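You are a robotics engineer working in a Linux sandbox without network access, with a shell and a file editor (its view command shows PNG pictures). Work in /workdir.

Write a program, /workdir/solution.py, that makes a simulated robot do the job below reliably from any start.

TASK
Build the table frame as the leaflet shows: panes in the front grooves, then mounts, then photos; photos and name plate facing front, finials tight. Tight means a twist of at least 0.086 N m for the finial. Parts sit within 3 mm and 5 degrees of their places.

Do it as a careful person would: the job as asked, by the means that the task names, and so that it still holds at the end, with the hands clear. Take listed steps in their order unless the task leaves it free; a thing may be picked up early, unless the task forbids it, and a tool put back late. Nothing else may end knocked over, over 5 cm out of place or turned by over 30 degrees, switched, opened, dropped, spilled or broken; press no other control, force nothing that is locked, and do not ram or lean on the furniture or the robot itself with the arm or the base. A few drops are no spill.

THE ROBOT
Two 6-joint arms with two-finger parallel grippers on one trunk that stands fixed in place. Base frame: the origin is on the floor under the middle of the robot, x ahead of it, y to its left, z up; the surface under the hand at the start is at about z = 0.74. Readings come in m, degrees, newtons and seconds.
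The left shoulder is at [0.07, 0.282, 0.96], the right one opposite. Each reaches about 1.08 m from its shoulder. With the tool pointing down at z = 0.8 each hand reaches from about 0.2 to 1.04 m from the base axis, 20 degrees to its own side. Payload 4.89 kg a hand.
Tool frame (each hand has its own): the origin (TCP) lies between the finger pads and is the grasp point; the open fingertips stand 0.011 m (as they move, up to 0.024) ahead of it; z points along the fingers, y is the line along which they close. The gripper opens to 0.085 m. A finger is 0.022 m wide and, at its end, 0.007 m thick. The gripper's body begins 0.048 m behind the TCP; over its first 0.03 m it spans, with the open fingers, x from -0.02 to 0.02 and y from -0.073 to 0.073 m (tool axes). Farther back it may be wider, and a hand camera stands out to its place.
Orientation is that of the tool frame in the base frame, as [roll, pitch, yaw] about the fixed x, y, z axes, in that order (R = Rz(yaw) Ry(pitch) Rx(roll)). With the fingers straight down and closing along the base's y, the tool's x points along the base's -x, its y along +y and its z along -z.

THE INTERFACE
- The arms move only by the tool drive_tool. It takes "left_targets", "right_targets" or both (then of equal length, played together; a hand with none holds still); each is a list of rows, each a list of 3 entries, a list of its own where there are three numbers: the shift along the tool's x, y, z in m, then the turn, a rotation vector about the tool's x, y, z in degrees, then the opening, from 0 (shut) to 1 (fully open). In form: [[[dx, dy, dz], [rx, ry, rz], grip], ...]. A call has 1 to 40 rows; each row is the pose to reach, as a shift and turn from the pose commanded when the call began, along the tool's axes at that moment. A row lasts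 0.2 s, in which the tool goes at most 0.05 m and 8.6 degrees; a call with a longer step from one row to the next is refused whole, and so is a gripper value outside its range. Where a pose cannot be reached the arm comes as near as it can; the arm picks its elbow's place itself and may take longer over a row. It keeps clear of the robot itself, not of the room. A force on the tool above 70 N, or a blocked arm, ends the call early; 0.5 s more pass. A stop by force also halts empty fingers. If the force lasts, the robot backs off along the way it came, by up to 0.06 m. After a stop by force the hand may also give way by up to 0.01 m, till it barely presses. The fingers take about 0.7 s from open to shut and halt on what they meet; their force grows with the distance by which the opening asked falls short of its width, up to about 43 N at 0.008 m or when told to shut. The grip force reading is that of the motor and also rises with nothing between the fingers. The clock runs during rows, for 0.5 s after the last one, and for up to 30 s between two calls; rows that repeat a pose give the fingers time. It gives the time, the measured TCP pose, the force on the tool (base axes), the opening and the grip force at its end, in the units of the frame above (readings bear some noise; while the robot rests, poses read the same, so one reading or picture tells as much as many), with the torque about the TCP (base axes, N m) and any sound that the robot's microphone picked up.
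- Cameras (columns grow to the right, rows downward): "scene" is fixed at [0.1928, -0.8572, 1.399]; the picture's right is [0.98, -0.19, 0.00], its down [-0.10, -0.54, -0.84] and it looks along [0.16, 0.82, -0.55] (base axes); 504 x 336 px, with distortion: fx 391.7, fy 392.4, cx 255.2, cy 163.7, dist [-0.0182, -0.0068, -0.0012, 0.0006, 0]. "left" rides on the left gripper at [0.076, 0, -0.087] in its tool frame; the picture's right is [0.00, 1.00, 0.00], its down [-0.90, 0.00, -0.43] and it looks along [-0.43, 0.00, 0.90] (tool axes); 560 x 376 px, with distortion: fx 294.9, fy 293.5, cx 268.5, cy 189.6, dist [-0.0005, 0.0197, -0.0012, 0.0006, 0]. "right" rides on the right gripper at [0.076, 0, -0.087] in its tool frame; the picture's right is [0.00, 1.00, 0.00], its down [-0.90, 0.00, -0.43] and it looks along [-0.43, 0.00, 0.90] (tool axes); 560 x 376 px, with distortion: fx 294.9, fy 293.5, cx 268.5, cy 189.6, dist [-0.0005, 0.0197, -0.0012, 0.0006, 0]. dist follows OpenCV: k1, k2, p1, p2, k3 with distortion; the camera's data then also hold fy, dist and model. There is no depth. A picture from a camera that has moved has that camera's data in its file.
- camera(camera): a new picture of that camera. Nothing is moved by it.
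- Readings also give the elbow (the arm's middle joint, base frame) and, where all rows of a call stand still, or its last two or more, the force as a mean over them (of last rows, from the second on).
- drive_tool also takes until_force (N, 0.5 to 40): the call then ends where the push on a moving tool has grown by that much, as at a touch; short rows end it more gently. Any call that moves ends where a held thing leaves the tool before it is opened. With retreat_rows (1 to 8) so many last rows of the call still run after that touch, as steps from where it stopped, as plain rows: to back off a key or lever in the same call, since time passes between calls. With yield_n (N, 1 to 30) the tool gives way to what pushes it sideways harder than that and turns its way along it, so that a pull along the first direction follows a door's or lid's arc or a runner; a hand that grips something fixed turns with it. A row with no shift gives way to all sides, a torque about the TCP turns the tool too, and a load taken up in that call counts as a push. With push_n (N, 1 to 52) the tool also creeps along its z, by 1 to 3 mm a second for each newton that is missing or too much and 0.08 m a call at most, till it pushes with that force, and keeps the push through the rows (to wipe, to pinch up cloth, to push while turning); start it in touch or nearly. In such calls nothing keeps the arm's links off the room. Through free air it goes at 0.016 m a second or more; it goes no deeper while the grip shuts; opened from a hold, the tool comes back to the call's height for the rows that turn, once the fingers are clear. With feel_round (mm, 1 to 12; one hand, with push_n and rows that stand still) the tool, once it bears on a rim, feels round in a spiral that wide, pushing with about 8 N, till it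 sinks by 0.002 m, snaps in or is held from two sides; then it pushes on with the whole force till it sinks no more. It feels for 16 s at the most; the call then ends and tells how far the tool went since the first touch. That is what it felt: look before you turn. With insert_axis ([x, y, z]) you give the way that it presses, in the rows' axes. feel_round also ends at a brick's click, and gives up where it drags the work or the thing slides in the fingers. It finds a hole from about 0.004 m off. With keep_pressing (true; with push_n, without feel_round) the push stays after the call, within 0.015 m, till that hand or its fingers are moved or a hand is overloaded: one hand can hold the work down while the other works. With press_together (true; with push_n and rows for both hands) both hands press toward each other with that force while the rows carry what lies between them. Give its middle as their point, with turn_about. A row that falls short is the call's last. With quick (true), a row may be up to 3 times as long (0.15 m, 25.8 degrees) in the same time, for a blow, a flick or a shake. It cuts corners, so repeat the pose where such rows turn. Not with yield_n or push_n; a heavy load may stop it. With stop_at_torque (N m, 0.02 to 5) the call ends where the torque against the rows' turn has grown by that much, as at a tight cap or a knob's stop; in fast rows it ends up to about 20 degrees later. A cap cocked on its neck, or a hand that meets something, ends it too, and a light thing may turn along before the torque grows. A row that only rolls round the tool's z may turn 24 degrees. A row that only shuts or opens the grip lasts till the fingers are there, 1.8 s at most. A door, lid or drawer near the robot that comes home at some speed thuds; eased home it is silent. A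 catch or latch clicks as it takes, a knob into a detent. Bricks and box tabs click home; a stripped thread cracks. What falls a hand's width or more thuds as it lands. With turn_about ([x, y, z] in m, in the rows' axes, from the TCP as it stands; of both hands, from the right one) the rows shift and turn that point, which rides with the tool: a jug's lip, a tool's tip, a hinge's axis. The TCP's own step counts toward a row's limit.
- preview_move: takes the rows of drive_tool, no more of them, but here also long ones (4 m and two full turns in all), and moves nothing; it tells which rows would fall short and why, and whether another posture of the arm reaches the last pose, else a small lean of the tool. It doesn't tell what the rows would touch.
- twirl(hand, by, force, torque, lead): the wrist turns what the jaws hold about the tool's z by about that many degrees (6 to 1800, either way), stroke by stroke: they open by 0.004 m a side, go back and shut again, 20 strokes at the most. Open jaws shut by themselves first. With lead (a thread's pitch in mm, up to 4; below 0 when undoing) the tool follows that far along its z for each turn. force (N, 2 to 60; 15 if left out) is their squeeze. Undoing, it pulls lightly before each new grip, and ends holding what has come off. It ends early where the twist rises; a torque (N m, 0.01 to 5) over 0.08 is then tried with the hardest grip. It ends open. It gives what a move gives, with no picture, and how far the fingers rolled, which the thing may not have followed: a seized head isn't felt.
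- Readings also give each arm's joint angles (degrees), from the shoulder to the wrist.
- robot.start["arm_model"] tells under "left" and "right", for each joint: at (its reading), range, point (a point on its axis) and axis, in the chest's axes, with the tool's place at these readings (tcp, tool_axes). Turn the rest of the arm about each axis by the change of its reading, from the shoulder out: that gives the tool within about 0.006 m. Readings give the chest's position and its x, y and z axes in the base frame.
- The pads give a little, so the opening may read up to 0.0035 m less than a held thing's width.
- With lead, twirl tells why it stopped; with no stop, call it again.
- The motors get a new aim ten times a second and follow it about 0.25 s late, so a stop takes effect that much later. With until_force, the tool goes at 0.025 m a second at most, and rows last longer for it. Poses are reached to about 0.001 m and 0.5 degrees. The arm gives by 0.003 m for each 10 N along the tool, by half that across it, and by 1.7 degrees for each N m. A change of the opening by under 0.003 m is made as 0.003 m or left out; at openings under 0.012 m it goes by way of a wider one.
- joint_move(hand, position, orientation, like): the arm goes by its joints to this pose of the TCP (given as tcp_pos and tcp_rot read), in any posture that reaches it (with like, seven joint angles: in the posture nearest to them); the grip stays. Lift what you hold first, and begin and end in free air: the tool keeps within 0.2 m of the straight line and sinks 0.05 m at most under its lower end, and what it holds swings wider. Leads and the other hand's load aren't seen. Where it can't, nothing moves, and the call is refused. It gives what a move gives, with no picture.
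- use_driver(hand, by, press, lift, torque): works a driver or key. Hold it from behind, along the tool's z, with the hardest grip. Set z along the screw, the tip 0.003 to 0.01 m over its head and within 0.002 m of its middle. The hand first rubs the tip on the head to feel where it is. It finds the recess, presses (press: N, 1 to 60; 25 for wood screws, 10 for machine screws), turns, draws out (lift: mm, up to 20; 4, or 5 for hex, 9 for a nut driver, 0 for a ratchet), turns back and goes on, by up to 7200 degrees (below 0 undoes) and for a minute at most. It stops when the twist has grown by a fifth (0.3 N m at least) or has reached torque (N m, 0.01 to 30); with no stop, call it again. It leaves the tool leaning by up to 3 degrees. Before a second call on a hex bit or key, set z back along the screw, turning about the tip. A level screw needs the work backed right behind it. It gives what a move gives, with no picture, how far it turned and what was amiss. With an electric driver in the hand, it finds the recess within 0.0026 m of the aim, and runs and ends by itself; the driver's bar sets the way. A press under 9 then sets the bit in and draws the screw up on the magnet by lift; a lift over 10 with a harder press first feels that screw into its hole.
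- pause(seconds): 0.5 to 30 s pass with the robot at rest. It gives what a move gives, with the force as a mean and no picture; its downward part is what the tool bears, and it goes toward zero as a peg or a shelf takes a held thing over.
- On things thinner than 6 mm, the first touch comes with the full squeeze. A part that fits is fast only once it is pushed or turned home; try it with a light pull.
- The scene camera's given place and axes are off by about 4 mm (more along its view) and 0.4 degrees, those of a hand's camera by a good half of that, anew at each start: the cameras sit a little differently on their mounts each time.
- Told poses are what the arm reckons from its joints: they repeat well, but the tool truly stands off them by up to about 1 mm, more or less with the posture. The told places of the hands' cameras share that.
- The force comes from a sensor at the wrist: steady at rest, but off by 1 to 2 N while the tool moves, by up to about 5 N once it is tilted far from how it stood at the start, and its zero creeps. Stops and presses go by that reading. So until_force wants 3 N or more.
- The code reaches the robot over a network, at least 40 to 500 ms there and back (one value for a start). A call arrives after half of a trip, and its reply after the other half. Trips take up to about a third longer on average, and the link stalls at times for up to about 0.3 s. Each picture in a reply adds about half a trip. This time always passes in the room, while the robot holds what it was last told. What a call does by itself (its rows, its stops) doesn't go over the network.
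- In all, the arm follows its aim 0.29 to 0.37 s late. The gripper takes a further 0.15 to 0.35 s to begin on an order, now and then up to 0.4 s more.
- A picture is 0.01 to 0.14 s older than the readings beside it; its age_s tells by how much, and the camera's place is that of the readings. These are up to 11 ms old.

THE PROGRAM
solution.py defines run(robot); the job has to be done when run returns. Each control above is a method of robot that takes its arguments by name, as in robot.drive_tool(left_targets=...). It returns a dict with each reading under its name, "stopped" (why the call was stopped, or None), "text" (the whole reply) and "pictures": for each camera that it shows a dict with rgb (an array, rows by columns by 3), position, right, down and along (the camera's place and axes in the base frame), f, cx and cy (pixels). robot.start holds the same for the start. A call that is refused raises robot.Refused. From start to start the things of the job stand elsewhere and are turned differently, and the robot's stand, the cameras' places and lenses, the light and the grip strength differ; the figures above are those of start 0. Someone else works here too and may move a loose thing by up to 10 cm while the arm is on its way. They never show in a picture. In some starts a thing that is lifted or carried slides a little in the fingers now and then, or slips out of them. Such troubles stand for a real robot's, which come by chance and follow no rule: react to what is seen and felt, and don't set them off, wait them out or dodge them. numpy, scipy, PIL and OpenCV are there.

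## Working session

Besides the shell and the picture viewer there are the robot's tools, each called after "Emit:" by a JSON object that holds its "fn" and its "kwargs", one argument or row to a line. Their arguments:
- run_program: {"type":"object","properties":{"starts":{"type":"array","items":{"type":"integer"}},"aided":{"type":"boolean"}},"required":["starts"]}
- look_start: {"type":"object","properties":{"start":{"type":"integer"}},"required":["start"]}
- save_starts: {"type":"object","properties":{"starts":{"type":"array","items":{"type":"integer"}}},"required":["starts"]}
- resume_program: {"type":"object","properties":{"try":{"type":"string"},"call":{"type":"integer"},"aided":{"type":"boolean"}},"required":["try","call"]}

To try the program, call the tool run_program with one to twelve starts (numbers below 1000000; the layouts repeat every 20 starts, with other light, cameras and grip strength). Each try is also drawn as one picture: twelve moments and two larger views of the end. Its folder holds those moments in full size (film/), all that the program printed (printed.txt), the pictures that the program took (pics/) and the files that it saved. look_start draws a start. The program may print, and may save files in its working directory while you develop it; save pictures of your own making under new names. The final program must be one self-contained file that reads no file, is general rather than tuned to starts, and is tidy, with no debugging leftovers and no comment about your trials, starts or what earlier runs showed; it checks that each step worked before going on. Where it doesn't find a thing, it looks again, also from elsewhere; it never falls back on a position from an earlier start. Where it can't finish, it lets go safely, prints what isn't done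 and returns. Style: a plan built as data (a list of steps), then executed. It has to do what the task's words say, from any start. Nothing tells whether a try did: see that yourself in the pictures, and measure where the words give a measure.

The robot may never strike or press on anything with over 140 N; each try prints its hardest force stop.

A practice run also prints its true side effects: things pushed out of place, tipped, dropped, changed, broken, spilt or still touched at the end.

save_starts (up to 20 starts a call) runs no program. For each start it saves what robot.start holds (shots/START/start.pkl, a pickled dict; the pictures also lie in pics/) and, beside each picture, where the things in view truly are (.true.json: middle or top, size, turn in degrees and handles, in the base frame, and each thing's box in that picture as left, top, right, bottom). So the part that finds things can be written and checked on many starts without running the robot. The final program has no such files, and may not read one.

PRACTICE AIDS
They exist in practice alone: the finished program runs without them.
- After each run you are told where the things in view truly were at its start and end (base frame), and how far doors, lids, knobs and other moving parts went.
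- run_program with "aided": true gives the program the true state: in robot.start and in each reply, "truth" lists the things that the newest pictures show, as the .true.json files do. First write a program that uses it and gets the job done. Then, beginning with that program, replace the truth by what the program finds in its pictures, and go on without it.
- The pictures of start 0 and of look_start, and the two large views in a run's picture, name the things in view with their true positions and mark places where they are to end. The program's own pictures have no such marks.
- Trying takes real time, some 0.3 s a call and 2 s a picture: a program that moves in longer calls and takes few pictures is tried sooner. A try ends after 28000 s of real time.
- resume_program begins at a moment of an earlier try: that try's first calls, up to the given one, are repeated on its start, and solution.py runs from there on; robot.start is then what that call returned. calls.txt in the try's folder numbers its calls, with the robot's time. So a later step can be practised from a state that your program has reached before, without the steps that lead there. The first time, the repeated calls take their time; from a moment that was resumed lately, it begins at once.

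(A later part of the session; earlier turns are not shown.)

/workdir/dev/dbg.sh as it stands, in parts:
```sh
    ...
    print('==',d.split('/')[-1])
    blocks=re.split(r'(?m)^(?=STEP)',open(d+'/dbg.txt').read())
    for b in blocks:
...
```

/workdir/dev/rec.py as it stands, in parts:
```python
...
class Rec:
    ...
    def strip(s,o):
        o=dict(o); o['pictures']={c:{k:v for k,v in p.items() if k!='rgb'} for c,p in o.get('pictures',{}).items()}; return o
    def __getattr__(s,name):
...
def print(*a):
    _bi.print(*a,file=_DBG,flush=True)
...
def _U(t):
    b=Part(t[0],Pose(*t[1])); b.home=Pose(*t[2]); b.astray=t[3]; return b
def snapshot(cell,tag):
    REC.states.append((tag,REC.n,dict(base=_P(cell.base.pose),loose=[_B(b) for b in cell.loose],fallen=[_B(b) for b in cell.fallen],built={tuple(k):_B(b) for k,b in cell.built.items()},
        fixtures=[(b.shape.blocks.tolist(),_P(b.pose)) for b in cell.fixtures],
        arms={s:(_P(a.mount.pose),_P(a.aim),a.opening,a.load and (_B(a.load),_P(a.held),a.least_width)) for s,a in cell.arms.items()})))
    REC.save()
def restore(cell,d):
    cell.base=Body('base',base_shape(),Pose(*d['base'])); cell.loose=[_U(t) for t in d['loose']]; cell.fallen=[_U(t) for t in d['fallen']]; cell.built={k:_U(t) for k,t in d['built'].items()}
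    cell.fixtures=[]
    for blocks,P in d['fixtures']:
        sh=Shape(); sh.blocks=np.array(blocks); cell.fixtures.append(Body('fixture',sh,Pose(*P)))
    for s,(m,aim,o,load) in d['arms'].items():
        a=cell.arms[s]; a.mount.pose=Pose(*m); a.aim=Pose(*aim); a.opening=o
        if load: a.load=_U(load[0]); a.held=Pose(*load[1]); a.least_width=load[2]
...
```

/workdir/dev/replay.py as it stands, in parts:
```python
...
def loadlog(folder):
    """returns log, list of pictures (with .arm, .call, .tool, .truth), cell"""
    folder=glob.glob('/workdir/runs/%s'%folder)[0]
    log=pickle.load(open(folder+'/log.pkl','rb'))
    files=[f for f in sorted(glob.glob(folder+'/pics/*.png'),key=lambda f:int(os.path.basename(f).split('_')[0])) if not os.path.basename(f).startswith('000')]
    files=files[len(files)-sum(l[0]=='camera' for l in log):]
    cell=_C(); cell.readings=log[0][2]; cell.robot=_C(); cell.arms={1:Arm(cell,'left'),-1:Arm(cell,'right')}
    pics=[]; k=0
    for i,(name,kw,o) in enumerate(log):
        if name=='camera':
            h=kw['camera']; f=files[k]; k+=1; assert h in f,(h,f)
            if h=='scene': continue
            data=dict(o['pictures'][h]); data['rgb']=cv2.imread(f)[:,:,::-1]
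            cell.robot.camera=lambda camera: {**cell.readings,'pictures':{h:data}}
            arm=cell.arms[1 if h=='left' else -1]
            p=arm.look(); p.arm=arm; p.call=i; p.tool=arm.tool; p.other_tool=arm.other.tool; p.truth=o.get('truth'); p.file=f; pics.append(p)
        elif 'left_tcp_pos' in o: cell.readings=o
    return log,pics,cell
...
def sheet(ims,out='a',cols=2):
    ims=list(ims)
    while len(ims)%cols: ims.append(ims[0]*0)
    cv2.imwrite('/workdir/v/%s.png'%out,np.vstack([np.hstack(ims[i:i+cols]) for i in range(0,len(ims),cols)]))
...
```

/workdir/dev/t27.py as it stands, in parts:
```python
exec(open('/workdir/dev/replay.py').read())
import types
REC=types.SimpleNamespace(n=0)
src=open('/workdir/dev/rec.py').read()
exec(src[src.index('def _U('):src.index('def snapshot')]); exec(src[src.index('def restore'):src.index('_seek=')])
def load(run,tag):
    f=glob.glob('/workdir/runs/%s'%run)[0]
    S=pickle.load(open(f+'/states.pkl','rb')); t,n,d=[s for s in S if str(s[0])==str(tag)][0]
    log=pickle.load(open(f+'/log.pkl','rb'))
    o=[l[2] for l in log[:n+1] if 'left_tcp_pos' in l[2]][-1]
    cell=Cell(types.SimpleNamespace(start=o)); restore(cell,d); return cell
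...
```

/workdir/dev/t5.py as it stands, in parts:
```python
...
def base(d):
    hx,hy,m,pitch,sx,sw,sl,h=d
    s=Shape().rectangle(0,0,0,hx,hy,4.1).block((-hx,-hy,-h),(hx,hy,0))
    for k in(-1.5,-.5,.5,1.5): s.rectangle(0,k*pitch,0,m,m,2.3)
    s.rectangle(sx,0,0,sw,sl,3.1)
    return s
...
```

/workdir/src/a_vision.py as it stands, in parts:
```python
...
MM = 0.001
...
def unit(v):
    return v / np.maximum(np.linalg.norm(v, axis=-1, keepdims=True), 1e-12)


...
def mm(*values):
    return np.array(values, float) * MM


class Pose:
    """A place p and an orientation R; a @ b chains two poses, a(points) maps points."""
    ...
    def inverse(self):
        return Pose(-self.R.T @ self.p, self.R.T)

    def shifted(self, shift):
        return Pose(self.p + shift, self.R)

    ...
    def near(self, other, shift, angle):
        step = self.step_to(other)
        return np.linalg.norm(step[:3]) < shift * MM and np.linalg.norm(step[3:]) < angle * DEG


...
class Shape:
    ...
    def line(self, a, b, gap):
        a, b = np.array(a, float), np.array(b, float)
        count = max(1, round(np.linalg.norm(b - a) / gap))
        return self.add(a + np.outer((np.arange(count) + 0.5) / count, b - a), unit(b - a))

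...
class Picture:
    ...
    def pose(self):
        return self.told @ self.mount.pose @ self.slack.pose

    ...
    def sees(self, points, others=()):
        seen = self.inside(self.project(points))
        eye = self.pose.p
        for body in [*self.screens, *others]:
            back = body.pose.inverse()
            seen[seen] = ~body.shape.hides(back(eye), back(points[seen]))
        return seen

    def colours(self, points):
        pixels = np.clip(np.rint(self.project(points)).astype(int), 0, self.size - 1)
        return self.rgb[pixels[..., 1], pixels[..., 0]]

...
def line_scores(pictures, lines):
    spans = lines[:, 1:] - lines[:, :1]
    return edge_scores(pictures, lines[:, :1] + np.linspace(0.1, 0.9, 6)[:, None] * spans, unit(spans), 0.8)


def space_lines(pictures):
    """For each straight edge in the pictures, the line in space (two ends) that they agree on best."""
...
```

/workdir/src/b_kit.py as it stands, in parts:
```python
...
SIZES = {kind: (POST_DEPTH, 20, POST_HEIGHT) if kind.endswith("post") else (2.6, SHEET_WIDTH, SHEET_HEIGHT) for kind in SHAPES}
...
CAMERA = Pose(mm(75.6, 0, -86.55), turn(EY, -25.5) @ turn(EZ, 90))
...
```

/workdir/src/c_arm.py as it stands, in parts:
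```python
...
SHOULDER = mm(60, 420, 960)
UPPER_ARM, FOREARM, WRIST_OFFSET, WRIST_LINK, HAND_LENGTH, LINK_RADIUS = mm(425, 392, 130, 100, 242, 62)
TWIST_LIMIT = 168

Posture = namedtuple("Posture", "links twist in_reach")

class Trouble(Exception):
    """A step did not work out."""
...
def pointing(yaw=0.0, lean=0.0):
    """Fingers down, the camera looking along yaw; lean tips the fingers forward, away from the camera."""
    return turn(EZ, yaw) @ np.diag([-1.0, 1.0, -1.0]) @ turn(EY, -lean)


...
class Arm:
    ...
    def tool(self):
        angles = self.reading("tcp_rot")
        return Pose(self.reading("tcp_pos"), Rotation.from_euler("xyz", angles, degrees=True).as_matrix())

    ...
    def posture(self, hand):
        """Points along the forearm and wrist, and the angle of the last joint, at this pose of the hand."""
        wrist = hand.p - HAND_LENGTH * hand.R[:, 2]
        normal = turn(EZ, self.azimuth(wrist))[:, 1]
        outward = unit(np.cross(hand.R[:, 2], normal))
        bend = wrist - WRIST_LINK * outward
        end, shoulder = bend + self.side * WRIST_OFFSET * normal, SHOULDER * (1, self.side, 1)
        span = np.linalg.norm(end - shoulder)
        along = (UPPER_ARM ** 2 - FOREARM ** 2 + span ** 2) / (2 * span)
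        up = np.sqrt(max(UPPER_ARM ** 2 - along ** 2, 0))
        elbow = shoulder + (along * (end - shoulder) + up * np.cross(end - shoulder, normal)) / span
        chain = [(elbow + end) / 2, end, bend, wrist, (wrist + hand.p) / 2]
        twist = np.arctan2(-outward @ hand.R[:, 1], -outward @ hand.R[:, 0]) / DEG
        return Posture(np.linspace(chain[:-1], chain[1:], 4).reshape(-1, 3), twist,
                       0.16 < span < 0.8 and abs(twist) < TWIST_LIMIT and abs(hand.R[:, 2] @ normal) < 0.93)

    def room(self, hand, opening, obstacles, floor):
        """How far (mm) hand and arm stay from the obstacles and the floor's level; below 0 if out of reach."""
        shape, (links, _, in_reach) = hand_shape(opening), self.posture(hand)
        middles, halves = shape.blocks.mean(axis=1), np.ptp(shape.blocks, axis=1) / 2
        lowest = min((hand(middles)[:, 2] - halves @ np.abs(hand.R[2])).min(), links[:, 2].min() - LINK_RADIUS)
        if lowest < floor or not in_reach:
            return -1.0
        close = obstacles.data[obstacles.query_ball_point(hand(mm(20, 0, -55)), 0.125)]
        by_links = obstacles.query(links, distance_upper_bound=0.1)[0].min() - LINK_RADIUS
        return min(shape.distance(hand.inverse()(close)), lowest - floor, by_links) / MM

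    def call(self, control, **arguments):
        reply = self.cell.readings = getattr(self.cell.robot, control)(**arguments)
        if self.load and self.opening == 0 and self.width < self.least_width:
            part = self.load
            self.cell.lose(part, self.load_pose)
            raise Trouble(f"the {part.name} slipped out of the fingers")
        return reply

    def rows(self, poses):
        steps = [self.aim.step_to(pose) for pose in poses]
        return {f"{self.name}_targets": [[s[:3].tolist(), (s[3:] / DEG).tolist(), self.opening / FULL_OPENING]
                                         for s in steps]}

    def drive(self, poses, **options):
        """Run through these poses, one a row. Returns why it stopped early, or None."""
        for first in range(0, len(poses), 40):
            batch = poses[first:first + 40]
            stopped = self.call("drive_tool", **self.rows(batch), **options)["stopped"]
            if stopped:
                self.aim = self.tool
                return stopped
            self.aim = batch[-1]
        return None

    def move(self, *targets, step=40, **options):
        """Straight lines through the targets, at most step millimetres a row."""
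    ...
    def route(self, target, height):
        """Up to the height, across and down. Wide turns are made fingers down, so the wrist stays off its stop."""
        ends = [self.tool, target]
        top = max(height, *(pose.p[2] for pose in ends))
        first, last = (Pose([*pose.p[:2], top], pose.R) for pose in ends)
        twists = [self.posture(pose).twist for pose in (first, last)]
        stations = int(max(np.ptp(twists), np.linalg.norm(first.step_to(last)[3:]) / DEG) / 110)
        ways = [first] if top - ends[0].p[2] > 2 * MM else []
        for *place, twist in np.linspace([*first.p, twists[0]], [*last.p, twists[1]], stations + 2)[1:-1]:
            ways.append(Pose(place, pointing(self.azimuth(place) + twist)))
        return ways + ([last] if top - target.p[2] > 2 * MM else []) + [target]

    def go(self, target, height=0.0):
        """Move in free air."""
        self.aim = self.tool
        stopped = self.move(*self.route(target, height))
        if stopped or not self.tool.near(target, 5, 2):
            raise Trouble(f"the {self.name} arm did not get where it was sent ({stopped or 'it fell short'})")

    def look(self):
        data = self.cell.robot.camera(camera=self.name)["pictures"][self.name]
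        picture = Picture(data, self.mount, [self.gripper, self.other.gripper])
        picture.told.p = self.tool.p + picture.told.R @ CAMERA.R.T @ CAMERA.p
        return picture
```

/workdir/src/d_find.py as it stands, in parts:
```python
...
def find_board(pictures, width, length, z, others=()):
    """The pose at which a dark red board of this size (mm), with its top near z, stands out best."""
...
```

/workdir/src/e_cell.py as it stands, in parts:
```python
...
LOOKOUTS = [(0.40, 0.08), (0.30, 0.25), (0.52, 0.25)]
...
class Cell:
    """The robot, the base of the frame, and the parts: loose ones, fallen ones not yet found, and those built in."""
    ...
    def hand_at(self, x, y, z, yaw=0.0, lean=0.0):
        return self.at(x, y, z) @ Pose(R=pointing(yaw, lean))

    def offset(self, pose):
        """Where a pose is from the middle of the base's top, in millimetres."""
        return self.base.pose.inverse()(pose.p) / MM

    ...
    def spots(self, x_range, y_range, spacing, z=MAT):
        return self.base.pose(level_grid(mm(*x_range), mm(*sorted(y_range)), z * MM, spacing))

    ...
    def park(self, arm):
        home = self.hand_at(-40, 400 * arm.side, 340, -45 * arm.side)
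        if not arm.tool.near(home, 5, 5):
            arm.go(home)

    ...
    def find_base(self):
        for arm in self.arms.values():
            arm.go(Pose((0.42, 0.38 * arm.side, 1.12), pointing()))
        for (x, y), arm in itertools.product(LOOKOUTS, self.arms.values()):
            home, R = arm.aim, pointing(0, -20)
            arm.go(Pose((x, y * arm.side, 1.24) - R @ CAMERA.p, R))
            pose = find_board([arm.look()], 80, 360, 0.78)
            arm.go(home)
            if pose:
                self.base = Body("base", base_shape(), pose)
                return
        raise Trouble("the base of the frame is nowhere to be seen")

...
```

```bash
cd /workdir; cat > dev/short.py <<'E'
import pickle,glob,sys,numpy as np
from scipy.spatial.transform import Rotation as Ro
np.set_printoptions(precision=1,suppress=True,linewidth=200)
for f in sorted(glob.glob('/workdir/runs/%s*/log.pkl'%sys.argv[1])):
    log=pickle.load(open(f,'rb')); last=-99; prev=log[0][2]
    for i,(name,kw,o) in enumerate(log):
        if name=='drive_tool':
            h='left' if 'left_targets' in kw else 'right'; g='right' if h=='left' else 'left'
            R=Ro.from_euler('xyz',prev[h+'_tcp_rot'],degrees=True); row=kw[h+'_targets'][-1]
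            tp=np.array(prev[h+'_tcp_pos'])+R.apply(row[0]); tR=R*Ro.from_rotvec(row[1],degrees=True)
            e=np.linalg.norm(tp-o[h+'_tcp_pos']); a=(tR.inv()*Ro.from_euler('xyz',o[h+'_tcp_rot'],degrees=True)).magnitude()*57.3
            if not o['stopped'] and (e>0.007 or a>3):
                if i-last>12:
                    print(f.split('/')[-2],i,h,len(kw[h+'_targets']),'from',np.array(prev[h+'_tcp_pos'])*1000,prev[h+'_tcp_rot'],'to',tp*1000,tR.as_euler('xyz',degrees=True),'\n    got',np.array(o[h+'_tcp_pos'])*1000,o[h+'_tcp_rot'],'q0',prev[h+'_joint angles'],'q',o[h+'_joint angles'],'other',np.array(o[g+'_tcp_pos'])*1000)
                    print('   ',[l for l in o['text'].split('\n') if not l.startswith(('left_','right_','chest','clock','truth'))])
                last=i
        if 'left_tcp_pos' in o: prev=o
E
python3 dev/short.py 014 | cut -c1-420
```

```text
014_start15 78 left 17 from [ 544.8 -169.5 1036.5] [179.8, -17.7, 90.0] to [ 422.1  300.3 1121.8] [180.  -0. 135.] 
    got [ 544.1 -169.1 1111.8] [179.6, -17.4, 89.9] q0 [44.5, 49.6, 0.0, 32.6, 69.8, 102.7, -44.2] q [44.5, 59.5, 0.0, 1.8, 49.2, 102.6, -44.3] other [ 420.7 -499.1 1121.3]
    ['left hand out of reach, approached as far as the arm can: row 3 (row 3: joint 3 at its end (1 is at the shoulder); short by 0.011 m and 0.0 degrees)', "left joints allow a turn about the tool's z of: [130.0, -220.0]"]
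014_start15 93 left 17 from [ 544.  -169.4 1035.9] [180.0, -17.8, 90.1] to [ 422.1  300.3 1121.8] [180.  -0. 135.] 
    got [ 543.4 -168.6 1111.5] [179.8, -17.6, 90.1] q0 [44.5, 49.7, 0.0, 32.5, 69.5, 102.6, -44.0] q [44.5, 59.9, 0.0, 1.1, 48.6, 102.6, -44.1] other [ 422.2 -499.7 1122.2]
    ['left hand out of reach, approached as far as the arm can: row 3 (row 3: joint 3 at its end (1 is at the shoulder); short by 0.01 m and 0.0 degrees)', "left joints allow a turn about the tool's z of: [130.0, -220.0]"]
014_start15 108 left 17 from [ 544.6 -169.7 1036. ] [180.0, -17.8, 90.3] to [ 422.1  300.3 1121.8] [180.  -0. 135.] 
    got [ 543.7 -168.2 1111.5] [179.7, -17.5, 90.3] q0 [44.5, 50.0, 0.0, 32.0, 69.2, 102.6, -43.9] q [44.4, 58.5, 0.0, 3.9, 50.1, 102.6, -44.0] other [ 422.  -499.6 1122.1]
    ['left hand out of reach, approached as far as the arm can: row 3 (row 3: joint 3 at its end (1 is at the shoulder); short by 0.011 m and 0.0 degrees)', "left joints allow a turn about the tool's z of: [130.0, -220.0]"]
014_start15 123 left 17 from [ 544.8 -169.7 1036.2] [-180.0, -17.7, 90.0] to [ 422.1  300.3 1121.8] [180.  -0. 135.] 
    got [ 543.5 -168.3 1111.1] [179.9, -17.6, 90.0] q0 [44.4, 49.8, 0.0, 32.2, 69.4, 102.6, -44.2] q [44.4, 59.5, 0.0, 1.8, 48.9, 102.5, -44.2] other [ 421.9 -499.7 1122.1]
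    ['left hand out of reach, approached as far as the arm can: row 3 (row 3: joint 3 at its end (1 is at the shoulder); short by 0.011 m and 0.0 degrees)', "left joints allow a turn about the tool's z of: [130.0, -220.0]"]
014_start15 138 left 17 from [ 544.9 -169.3 1035.3] [180.0, -18.3, 89.8] to [ 422.1  300.3 1121.8] [180.  -0. 135.] 
    got [ 544.1 -167.7 1111. ] [179.7, -17.9, 89.9] q0 [44.5, 50.3, 0.0, 31.4, 68.7, 102.9, -44.1] q [44.5, 59.5, 0.0, 2.0, 49.0, 102.9, -44.2] other [ 422.4 -500.  1121.7]
    ['left hand out of reach, approached as far as the arm can: row 3 (row 3: joint 3 at its end (1 is at the shoulder); short by 0.011 m and 0.0 degrees)', "left joints allow a turn about the tool's z of: [130.0, -220.0]"]
014_start15 153 left 17 from [ 544.9 -169.8 1035.6] [-179.8, -18.0, 90.0] to [ 422.1  300.3 1121.8] [180.  -0. 135.] 
    got [ 543.6 -168.4 1111.3] [179.5, -17.9, 90.0] q0 [44.5, 50.2, 0.0, 31.6, 68.8, 102.6, -44.1] q [44.6, 59.4, 0.0, 2.2, 49.2, 102.9, -44.1] other [ 422.  -500.1 1122.2]
    ['left hand out of reach, approached as far as the arm can: row 3 (row 3: joint 3 at its end (1 is at the shoulder); short by 0.011 m and 0.0 degrees)', "left joints allow a turn about the tool's z of: [130.0, -220.0]"]
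014_start16 645 left 16 from [ 540.1 -113.6 1030.1] [-179.6, -28.0, 109.7] to [ 421.7  350.1 1121.9] [180.  -0. 135.] 
    got [ 539.4 -111.9 1090. ] [-179.9, -27.7, 109.7] q0 [41.5, 52.4, 0.0, 27.8, 55.1, 102.7, -25.8] q [41.5, 61.2, 0.0, 1.2, 37.6, 102.8, -25.9] other [ 422.1 -449.9 1122.6]
    ['left hand out of reach, approached as far as the arm can: row 3 (row 3: joint 3 at its end (1 is at the shoulder); short by 0.032 m and 0.0 degrees)', "left joints allow a turn about the tool's z of: [150.0, -200.0]"]
014_start16 820 left 17 from [ 440.5 -164.4 1029.6] [180.0, -28.2, 110.1] to [ 421.7  350.1 1121.9] [180.  -0. 135.] 
    got [ 440.3 -164.  1111.5] [179.9, -27.9, 110.1] q0 [49.2, 48.7, 0.0, 34.4, 56.5, 99.6, -18.4] q [49.2, 59.2, 0.0, 1.4, 34.3, 99.7, -18.5] other [ 422.5 -449.8 1122.6]
    ['left hand out of reach, approached as far as the arm can: row 3 (row 3: joint 3 at its end (1 is at the shoulder); short by 0.011 m and 0.0 degrees)', "left joints allow a turn about the tool's z of: [150.0, -190.0]"]
014_start16 887 left 17 from [ 440.8 -164.5 1029.7] [179.9, -28.2, 110.2] to [ 421.7  350.1 1121.9] [180.  -0. 135.] 
    got [ 440.  -163.5 1111.3] [179.9, -28.1, 110.2] q0 [49.2, 48.7, 0.0, 34.3, 56.5, 99.7, -18.3] q [49.2, 58.8, 0.0, 2.3, 34.7, 99.7, -18.4] other [ 423.5 -449.8 1122.1]
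    ['left hand out of reach, approached as far as the arm can: row 3 (row 3: joint 3 at its end (1 is at the shoulder); short by 0.011 m and 0.0 degrees)', "left joints allow a turn about the tool's z of: [150.0, -190.0]"]
014_start17 596 right 21 from [ 422.1 -450.  1122.5] [-180.0, -0.2, -135.1] to [ 387.4  295.2 1107.4] [179.9  -0.1 -90. ] 
    got [ 389.7  258.2 1124.8] [179.9, 2.9, -91.7] q0 [-26.2, -21.2, 0.0, 110.0, 88.7, 90.2, -71.1] q [53.3, 34.8, 0.0, 47.3, 84.5, 88.2, -35.0] other [ 422.3  353.4 1122. ]
    ['right hand out of reach, approached as far as the arm can: row 19 (row 19: the arm would meet the other arm; short by 0.033 m and 2.0 degrees)', "right joints allow a turn about the tool's z of: [210.0, -140.0]"]
014_start17 689 left 16 from [ 540.7 -113.2 1028.8] [179.7, -27.8, 109.9] to [ 421.8  349.8 1121.6] [-180.    0.  135.] 
    got [ 540.4 -112.1 1091. ] [179.6, -27.6, 109.9] q0 [41.6, 51.9, 0.0, 28.9, 56.1, 103.1, -25.6] q [41.6, 60.5, 0.0, 2.5, 38.5, 103.1, -25.7] other [ 421.1 -450.2 1121.7]
    ['left hand out of reach, approached as far as the arm can: row 3 (row 3: joint 3 at its end (1 is at the shoulder); short by 0.032 m and 0.0 degrees)', "left joints allow a turn about the tool's z of: [140.0, -200.0]"]
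014_start17 714 left 16 from [ 541.1 -112.8 1029.1] [179.8, -28.0, 110.0] to [ 421.8  349.8 1121.6] [-180.    0.  135.] 
    got [ 540.3 -111.5 1089.6] [179.7, -27.9, 110.0] q0 [41.6, 52.2, 0.0, 28.4, 55.6, 103.1, -25.5] q [41.6, 60.9, 0.0, 1.9, 38.0, 103.1, -25.6] other [ 421.5 -450.4 1121.5]
    ['left hand out of reach, approached as far as the arm can: row 3 (row 3: joint 3 at its end (1 is at the shoulder); short by 0.032 m and 0.0 degrees)', "left joints allow a turn about the tool's z of: [150.0, -200.0]"]
014_start18 419 right 40 from [ 470.5 -441.   877.1] [-125.9, -34.9, 1.1] to [ 461.6  -50.  1151.8] [180.   0. -90.] 
    got [ 467.8  -52.5 1154.2] [-179.6, 0.4, -91.0] q0 [-53.0, 9.7, 0.0, 134.2, 100.2, 41.7, 87.4] q [27.8, 5.2, 0.0, 83.1, 88.8, 89.9, -61.2] other [ 420.9  349.3 1122.6]
    ["right joints allow a turn about the tool's z of: [230.0, -110.0]"]
014_start18 632 right 17 from [ 548.2   86.8 1074. ] [179.7, -28.0, -109.6] to [ 421.6 -450.  1121.8] [ 180.    0. -135.] 
    got [ 548.2   86.5 1116.8] [-180.0, -27.8, -109.7] q0 [39.8, 50.5, 0.0, 24.8, 50.5, 103.5, -27.5] q [39.8, 59.1, 0.0, 1.2, 35.9, 103.7, -27.5] other [ 421.8  349.5 1121.9]
    ['right hand out of reach, approached as far as the arm can: row 2 (row 2: joint 3 at its end (1 is at the shoulder); short by 0.005 m and 0.0 degrees)', "right joints allow a turn about the tool's z of: [200.0, -140.0]"]
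014_start19 694 right 17 from [ 587.5   83.5 1073. ] [-179.5, -27.9, -110.0] to [ 422.  -449.8 1121.8] [ 180.    0. -135.] 
    got [ 587.5   83.4 1072.9] [-179.5, -27.9, -110.0] q0 [38.0, 61.2, 0.0, 4.3, 41.6, 104.8, -28.9] q [38.0, 61.2, 0.0, 4.3, 41.6, 104.8, -28.9] other [ 422.8  350.  1121.7]
    ['right hand out of reach, approached as far as the arm can: row 1 (row 1: joint 3 at its end (1 is at the shoulder); short by 0.025 m and 0.0 degrees)', "right joints allow a turn about the tool's z of: [200.0, -140.0]"]
014_start2 815 right 7 from [ 513.3  123.2 1030.9] [179.7, -27.8, -109.7] to [ 521.4  145.1 1075.1] [ 179.7  -27.8 -109.7] 
    got [ 520.1  141.1 1067.2] [179.8, -27.6, -109.7] q0 [43.4, 49.8, 0.0, 32.4, 56.9, 102.0, -24.2] q [43.9, 62.9, 0.0, 1.2, 38.9, 101.7, -23.7] other [ 422.1  300.1 1121.8]
    ['right hand out of reach, approached as far as the arm can: row 6 (row 6: joint 3 at its end (1 is at the shoulder); short by 0.008 m and 0.0 degrees)', "right joints allow a turn about the tool's z of: [190.0, -150.0]"]
```

```bash
cd /workdir; cat > dev/h.py <<'E'
exec(open('/workdir/dev/replay.py').read())
import types
REC=types.SimpleNamespace(n=0)
_src=open('/workdir/dev/rec.py').read()
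exec(_src[_src.index('def _U('):_src.index('def snapshot')]); exec(_src[_src.index('def restore'):_src.index('_seek=')])
@functools.lru_cache(2)
def rundata(run):
    f=glob.glob('/workdir/runs/%s'%run)[0]
    log=pickle.load(open(f+'/log.pkl','rb'))
    files=[x for x in sorted(glob.glob(f+'/pics/*.png'),key=lambda x:int(os.path.basename(x).split('_')[0])) if not os.path.basename(x).startswith('000')]
    cams=[i for i,l in enumerate(log) if l[0]=='camera']
    return log,dict(zip(cams,files[len(files)-len(cams):])),pickle.load(open(f+'/states.pkl','rb')),open(f+'/dbg.txt').read()
def load(run,tag):
    log,files,S,_=rundata(run); t,n,d=[s for s in S if str(s[0])==str(tag)][0]
    o=[l[2] for l in log[:n+1] if 'left_tcp_pos' in l[2]][-1]
    cell=Cell(types.SimpleNamespace(start=o)); restore(cell,d); cell.run=run; return cell
def pic(cell,call):
    log,files,_,_=rundata(cell.run); keep=cell.readings
    cell.readings=[l[2] for l in log[:call+1] if 'left_tcp_pos' in l[2]][-1]
    h=log[call][1]['camera']; data=dict(log[call][2]['pictures'][h]); data['rgb']=cv2.imread(files[call])[:,:,::-1]
    cell.robot.camera=lambda camera: {'pictures':{h:data}}
    p=cell.arms[1 if h=='left' else -1].look(); p.call=call; p.truth=log[call][2].get('truth'); cell.readings=keep; return p
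def first(cell):
    log,files,S,_=rundata(cell.run); return [pic(cell,c) for c in sorted(files) if c<=S[0][1]][1:]
E
cat > dev/t28.py <<'E'
exec(open('/workdir/dev/h.py').read())
cell=load('013_start1','survey'); P=first(cell); print(len(P))
sheet([cv2.resize(p.rgb[:,:,::-1].astype(np.uint8),None,fx=.6,fy=.6) for p in P],'a',4)
E
python3 dev/t28.py
```

```text
22
```

View /workdir/v/a.png

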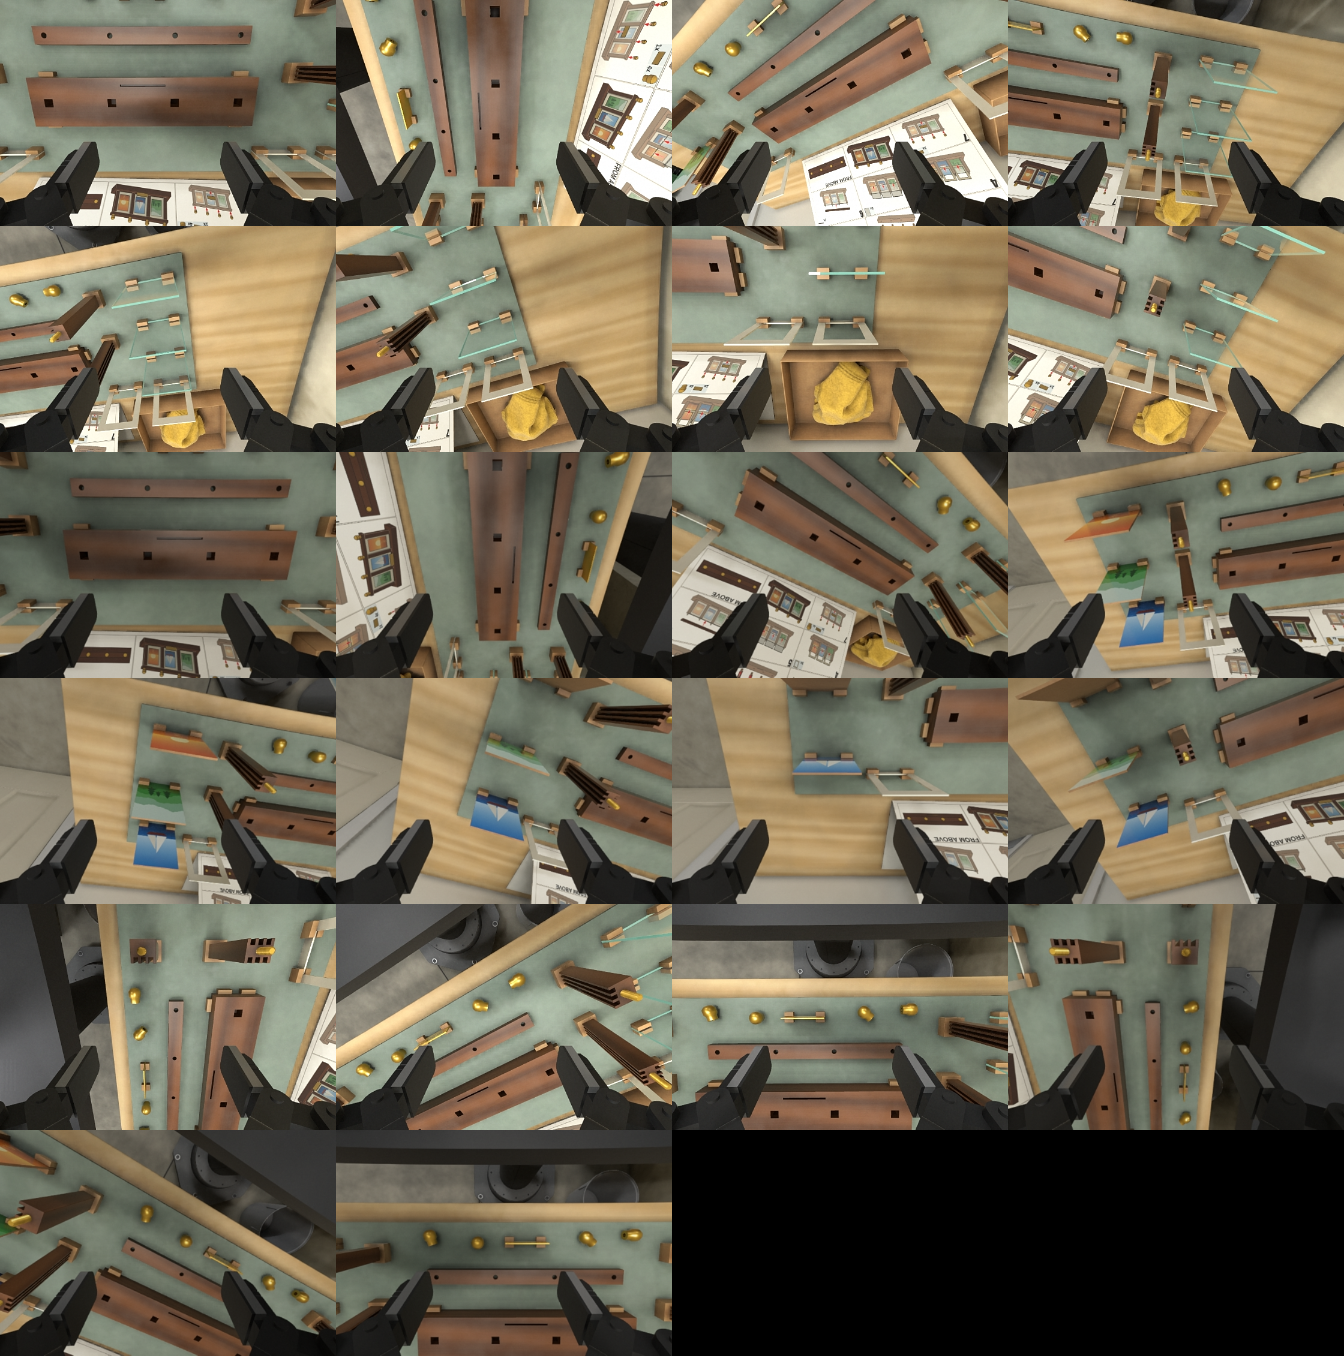

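```bash
cd /workdir; cat > dev/t28.py <<'E'
exec(open('/workdir/dev/h.py').read())
out=[]
for run in ('013_start1','014_start2'):
    cell=load(run,'survey'); P=first(cell)
    sp=cell.spots((-300,400),(-650,650),1)
    stack=[]
    for p in P:
        seen=p.sees(sp.reshape(-1,3)).reshape(sp.shape[:2]); c=p.colours(sp).copy(); c[~seen]=np.nan; stack.append(c.astype(np.float16))
    im=np.nan_to_num(np.nanmedian(np.array(stack,np.float32),axis=0)).astype(np.uint8)[::-1,::-1,::-1].copy()
    for x in range(-300,400,50): cv2.putText(im,str(x),(0,400-x),0,0.4,(0,0,255)); cv2.line(im,(30,400-x),(45,400-x),(0,0,255))
    for y in range(-600,650,100): cv2.putText(im,str(y),(650-y,695),0,0.4,(0,0,255)); cv2.line(im,(650-y,670),(650-y,685),(0,0,255))
    out.append(im)
    t=time.time(); L=space_lines(P); s=line_scores(P,L); print(len(L),time.time()-t)
    L=cell.base.pose.inverse()(L[s>0.35])/MM
    L=L[(L[:,:,0].min(1)>120)]
    side=np.zeros((400,1300,3),np.uint8)
    for a,b in L:
        col=(255,255,255) if max(a[1],b[1])<245 else (0,255,255)
        cv2.line(side,(int(a[0]),int(330-a[2])),(int(b[0]),int(330-b[2])),col)
        cv2.line(side,(int(950-a[1]/2),int(330-a[2])),(int(950-b[1]/2),int(330-b[2])),col)
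    for x in range(100,500,50): cv2.putText(side,str(x),(x,395),0,0.4,(0,0,255)); cv2.line(side,(x,375),(x,385),(0,0,255))
    for z in range(-50,300,50): cv2.putText(side,str(z),(0,330-z),0,0.4,(0,0,255))
    if run=='013_start1': out.append(side)
cv2.imwrite('v/a.png',np.vstack(out))
E
python3 dev/t28.py 2>&1 | grep -v Warn
```

```text
  im=np.nan_to_num(np.nanmedian(np.array(stack,np.float32),axis=0)).astype(np.uint8)[::-1,::-1,::-1].copy()
6653 21.982840299606323
6330 20.000611543655396
```

View /workdir/v/a.png

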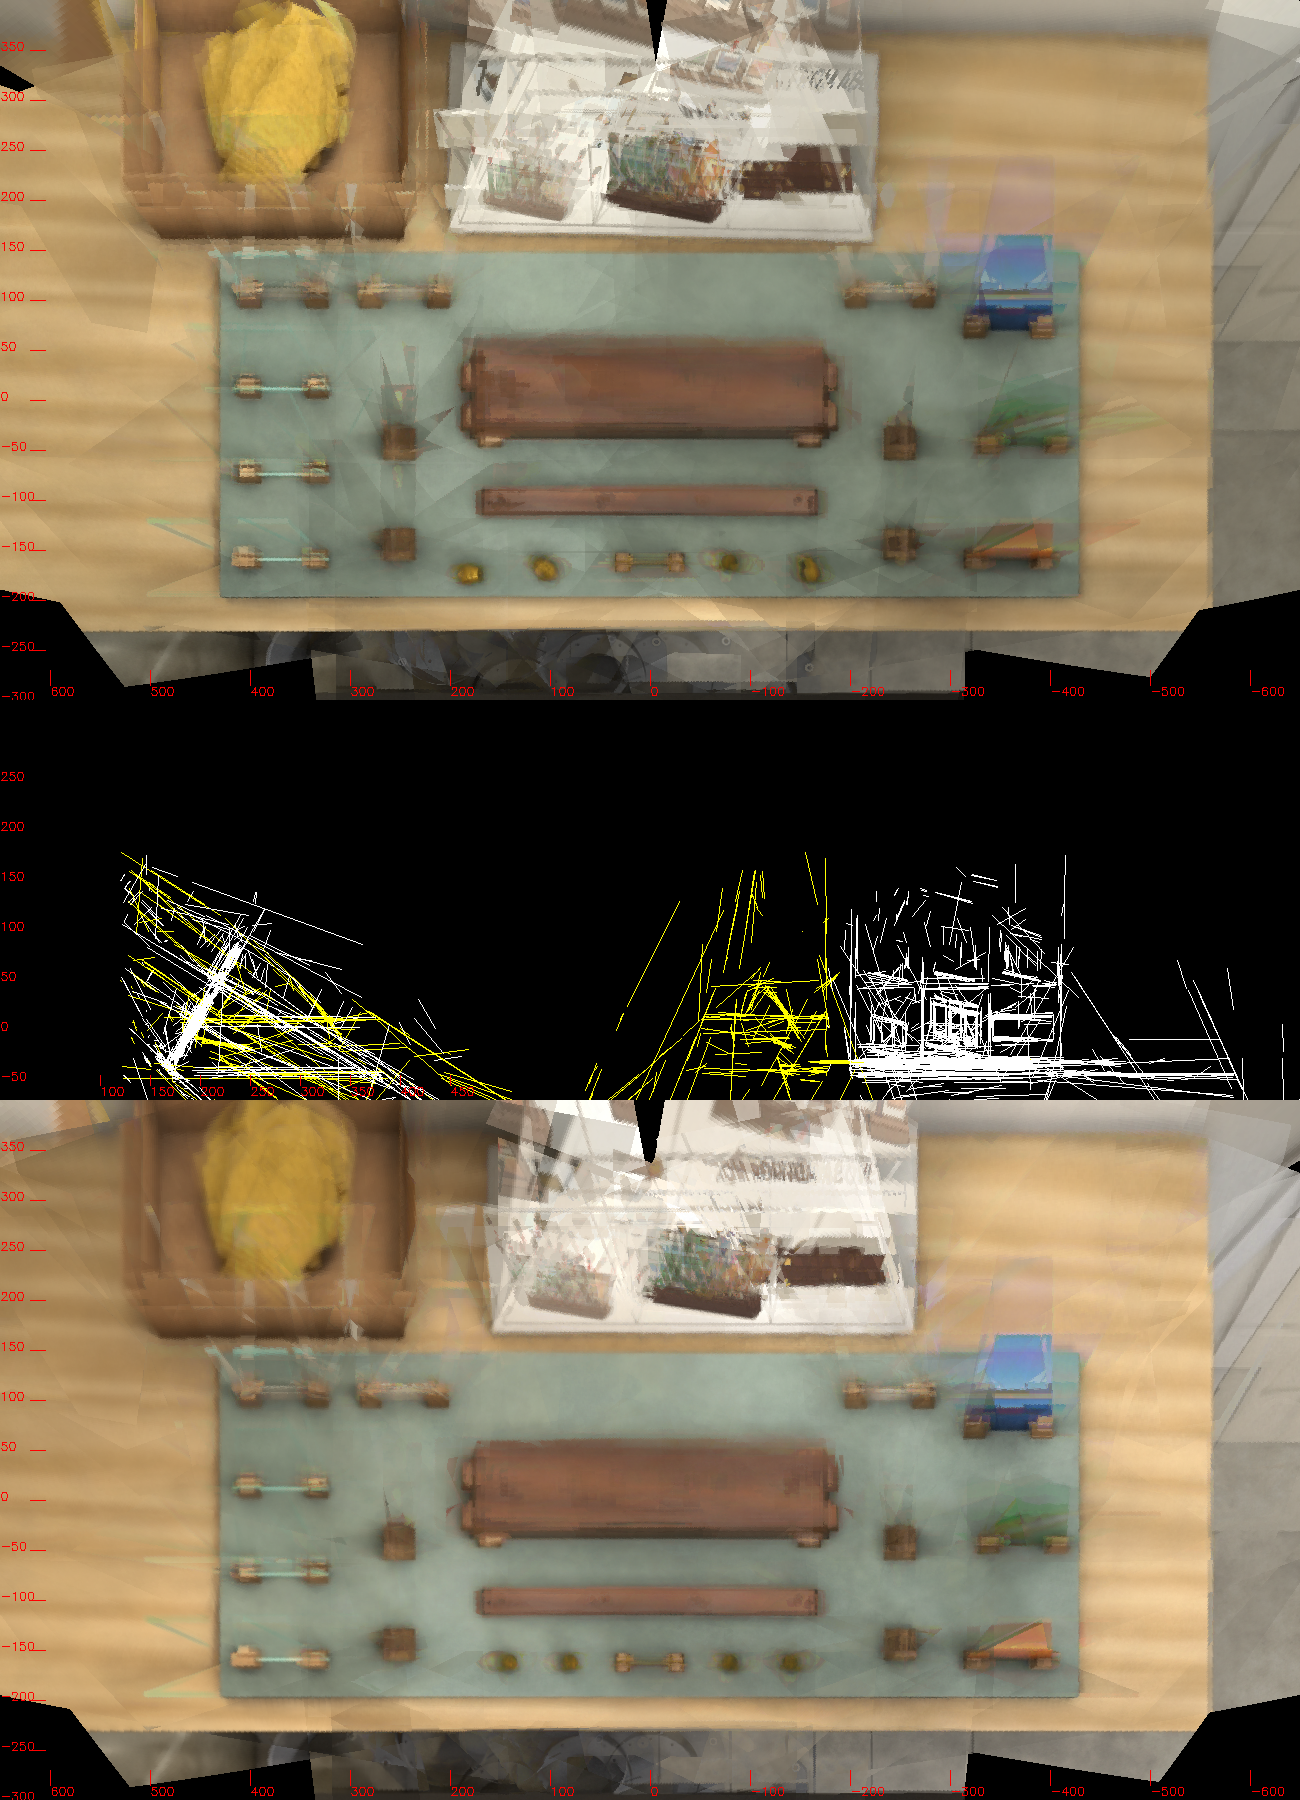

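```bash
cd /workdir; python3 - <<'E'
def sub(p,a,b):
    s=open(p).read(); assert a in s,(p,a); open(p,'w').write(s.replace(a,b))
p='src/c_arm.py'
sub(p,"""TWIST_LIMIT = 168
""","""TWIST_LIMIT, CROSSING_LIMIT = 168, 250 * MM
""")
sub(p,"""        return Posture(np.linspace(chain[:-1], chain[1:], 4).reshape(-1, 3), twist,
                       0.16 < span < 0.8 and abs(twist) < TWIST_LIMIT and abs(hand.R[:, 2] @ normal) < 0.93)
""","""        in_reach = (0.16 < span < 0.8 and abs(twist) < TWIST_LIMIT and abs(hand.R[:, 2] @ normal) < 0.93
                    and max(-self.side * point[1] for point in (wrist, hand.p)) < CROSSING_LIMIT)
        return Posture(np.linspace(chain[:-1], chain[1:], 4).reshape(-1, 3), twist, span, in_reach)

    def drawn_in(self, hand):
        \"\"\"The pose, moved toward the shoulder as far as the arm's length needs.\"\"\"
        inward = unit((SHOULDER * (1, self.side, 1) - hand.p) * (1, 1, 0))
        poses = (hand.shifted(inward * distance * MM) for distance in range(0, 300, 10))
        return next((pose for pose in poses if self.posture(pose).span < 0.8), hand)
""")
sub(p,'"links twist in_reach"','"links twist span in_reach"')
sub(p,"shape, (links, _, in_reach) =","shape, (links, _, _, in_reach) =")
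sub(p,"""            stopped = self.call("drive_tool", **self.rows(batch), **options)["stopped"]
            if stopped:
                self.aim = self.tool
                return stopped
""","""            reply = self.call("drive_tool", **self.rows(batch), **options)
            if reply["stopped"] or "out of reach" in reply["text"]:
                self.aim = self.tool
                return reply["stopped"] or "out of reach"
""")
sub(p,"""        return ways + ([last] if top - target.p[2] > 2 * MM else []) + [target]
""","""        ways += [last] if top - target.p[2] > 2 * MM else []
        return [self.drawn_in(pose) for pose in ways] + [target]
""")
sub(p,"""        stopped = self.move(*self.route(target, height))
        if stopped or not self.tool.near(target, 5, 2):
            raise Trouble(f"the {self.name} arm did not get where it was sent ({stopped or 'it fell short'})")
""","""        stopped = self.move(*self.route(target, height))
        if self.tool.near(target, 25, 5) and not self.tool.near(target, 3, 1.5):
            self.aim = self.tool
            stopped = self.move(target)
        if not self.tool.near(target, 5, 2):
            raise Trouble(f"the {self.name} arm did not get where it was sent ({stopped or 'it fell short'})")
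""")
p='src/e_cell.py'
sub(p,"""        home = self.hand_at(-40, 400 * arm.side, 340, -45 * arm.side)
""","""        home = Pose((0.42, 0.45 * arm.side, 1.122), pointing(-45 * arm.side))
""")
sub(p,"""        for arm in self.arms.values():
            arm.go(Pose((0.42, 0.38 * arm.side, 1.12), pointing()))
        for (x, y), arm in itertools.product(LOOKOUTS, self.arms.values()):
            home, R = arm.aim, pointing(0, -20)
            arm.go(Pose((x, y * arm.side, 1.24) - R @ CAMERA.p, R))
            pose = find_board([arm.look()], 80, 360, 0.78)
            arm.go(home)
            if pose:
""","""        R = pointing(0, -20)
        for (x, y), arm in itertools.product(LOOKOUTS, self.arms.values()):
            self.park(arm.other)
            arm.go(Pose((x, y * arm.side, 1.24) - R @ CAMERA.p, R))
            pose = find_board([arm.look()], 80, 360, 0.78)
            if pose:
""")
E
cat > dev/cases.py <<'E'
exec(open('/workdir/dev/h.py').read())
import re,ast
TR={'double post':'double grooved post','end post':'end post','pane':'small pane','mount':'small window mount','rail':'top rail'}
def cases(pat):
    for f in sorted(glob.glob('/workdir/runs/'+pat)):
        run=f.split('/')[-1]; log,files,S,dbg=rundata(run)
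        seeks=[s for s in S if str(s[0]).startswith('seek')]
        for m in re.finditer(r"VIEWS '([a-z ]+)' (\[.*\])",dbg):
            calls=ast.literal_eval(m.group(2))
            if not calls: continue
            tag=[s for s in seeks if s[1]<calls[0]][-1][0]
            yield run,tag,m.group(1),calls
def truth_of(cell,kind,pics):
    out={}
    for p in pics:
        for t in p.truth or []:
            if t['name']==TR.get(kind,kind) and 'middle' in t: out[tuple(np.round(t['middle'],3))]=t
    known=[b.pose(mm(0,0,SIZES[b.name][2]/2)) for b in [*cell.built.values(),*cell.loose] if b.name==kind]
    return [np.array(k) for k in out if all(np.linalg.norm(np.array(k)-q)>0.004 for q in known)]
if __name__=='__main__':
    for run,tag,kind,calls in cases(sys.argv[1]):
        cell=load(run,tag); P=[pic(cell,c) for c in calls]
        print(run,tag,kind,len(calls),'last',cell.offset(cell.fallen[0].pose).round() if cell.fallen else None,[cell.offset(Pose(t)).round() for t in truth_of(cell,kind,P)])
E
python3 - <<'E'
import pickle
log=pickle.load(open('/workdir/runs/014_start16/log.pkl','rb'))
print([l[2]['truth'][:2] for l in log if l[0]=='camera'][25])
E
python3 dev/cases.py '01[34]_*' 2>&1 | sed 's/array//g'
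```

```text
[{'name': 'end post', 'centre': [0.317, 0.2, 0.835], 'size': [0.02, 0.023, 0.166], 'yaw': -90.0, 'tilt': 0, 'foot_top_z': [0.752, 0.918]}, {'name': 'double grooved post', 'centre': [0.417, 0.2, 0.835], 'size': [0.02, 0.023, 0.166], 'yaw': -90.0, 'tilt': 0, 'foot_top_z': [0.752, 0.918]}]
013_start10 seek387 mount 6 last [100. 245.  10.] []
013_start12 seek671 finial 6 last [-173. -210.  -19.] []
014_start16 seek67 double post 11 last [ -8. -83. 201.] []
014_start16 seek150 end post 6 last [-132. -242.  201.] []
014_start16 seek248 end post 6 last [  0. 152.  31.] []
014_start16 seek275 hill photo 11 last [-11. -56. 181.] []
014_start16 seek444 mount 6 last [  87. -206.  182.] []
014_start16 seek521 pane 11 last [-28. 109. 180.] []
014_start16 seek673 name plate 11 last [-28.  -1.  12.] []
014_start16 seek738 name plate 6 last [-38. 376. -16.] []
014_start17 seek67 double post 11 last [ -9. -83. 201.] []
014_start17 seek159 end post 6 last [-139. -246.  201.] []
014_start17 seek236 end post 6 last [  1. 152.  32.] []
014_start17 seek262 hill photo 6 last [ -45. -372.   10.] []
014_start17 seek288 hill photo 6 last [ -32. -253.  181.] []
014_start17 seek413 mount 6 last [  86. -206.  181.] []
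014_start17 seek521 pane 11 last [-27. 109. 181.] []
014_start17 seek552 pane 11 last [-3. -0.  0.] []
014_start18 seek67 double post 11 last [  0. -50. 202.] []
014_start18 seek101 double post 6 last [ -18. -139.   56.] []
014_start18 seek183 end post 6 last [-138. -246.  201.] []
014_start18 seek207 end post 6 last [-175. -225.   25.] []
014_start18 seek237 end post 6 last [-58. 418.  88.] []
014_start18 seek260 end post 6 last [-127.  524.   35.] []
014_start18 seek361 end post 6 last [  1. 152.  33.] []
014_start18 seek388 hill photo 11 last [ -9. -56. 180.] []
014_start18 seek523 mount 6 last [100. 245.  11.] []
014_start18 seek550 mount 6 last [  86. -205.  181.] []
014_start18 seek605 mount 11 last [-0.  0. 18.] []
014_start19 seek67 double post 11 last [  1. -51. 201.] []
014_start19 seek162 end post 6 last [-133. -242.  201.] []
014_start19 seek255 end post 6 last [  0. 152.  32.] []
014_start19 seek342 hill photo 11 last [ -6. -17. 181.] []
014_start19 seek499 mount 6 last [  71. -171.  181.] []
014_start19 seek546 mount 11 last [ 1. -0.  0.] []
014_start19 seek631 pane 11 last [-20.  73. 182.] []
014_start19 seek667 pane 11 last [ 83.  -1. 228.] []
014_start2 seek67 double post 11 last [  0. -51. 201.] []
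014_start2 seek103 double post 11 last [  1.   1. 234.] []
014_start2 seek187 end post 6 last [-139. -246.  201.] []
014_start2 seek263 end post 6 last [-145.  250.   30.] []
014_start2 seek311 end post 6 last [ -1. 151. 100.] []
014_start2 seek378 end post 11 last None []
014_start2 seek402 end post 6 last None []
014_start2 seek415 end post 6 last None []
014_start2 seek428 end post 11 last None []
014_start2 seek516 hill photo 11 last [ -9. -56. 180.] []
014_start2 seek547 hill photo 6 last [  14. -349.  -18.] []
014_start2 seek710 mount 6 last [  85. -206.  181.] []
014_start2 seek787 pane 12 last [-27. 109. 181.] []
```

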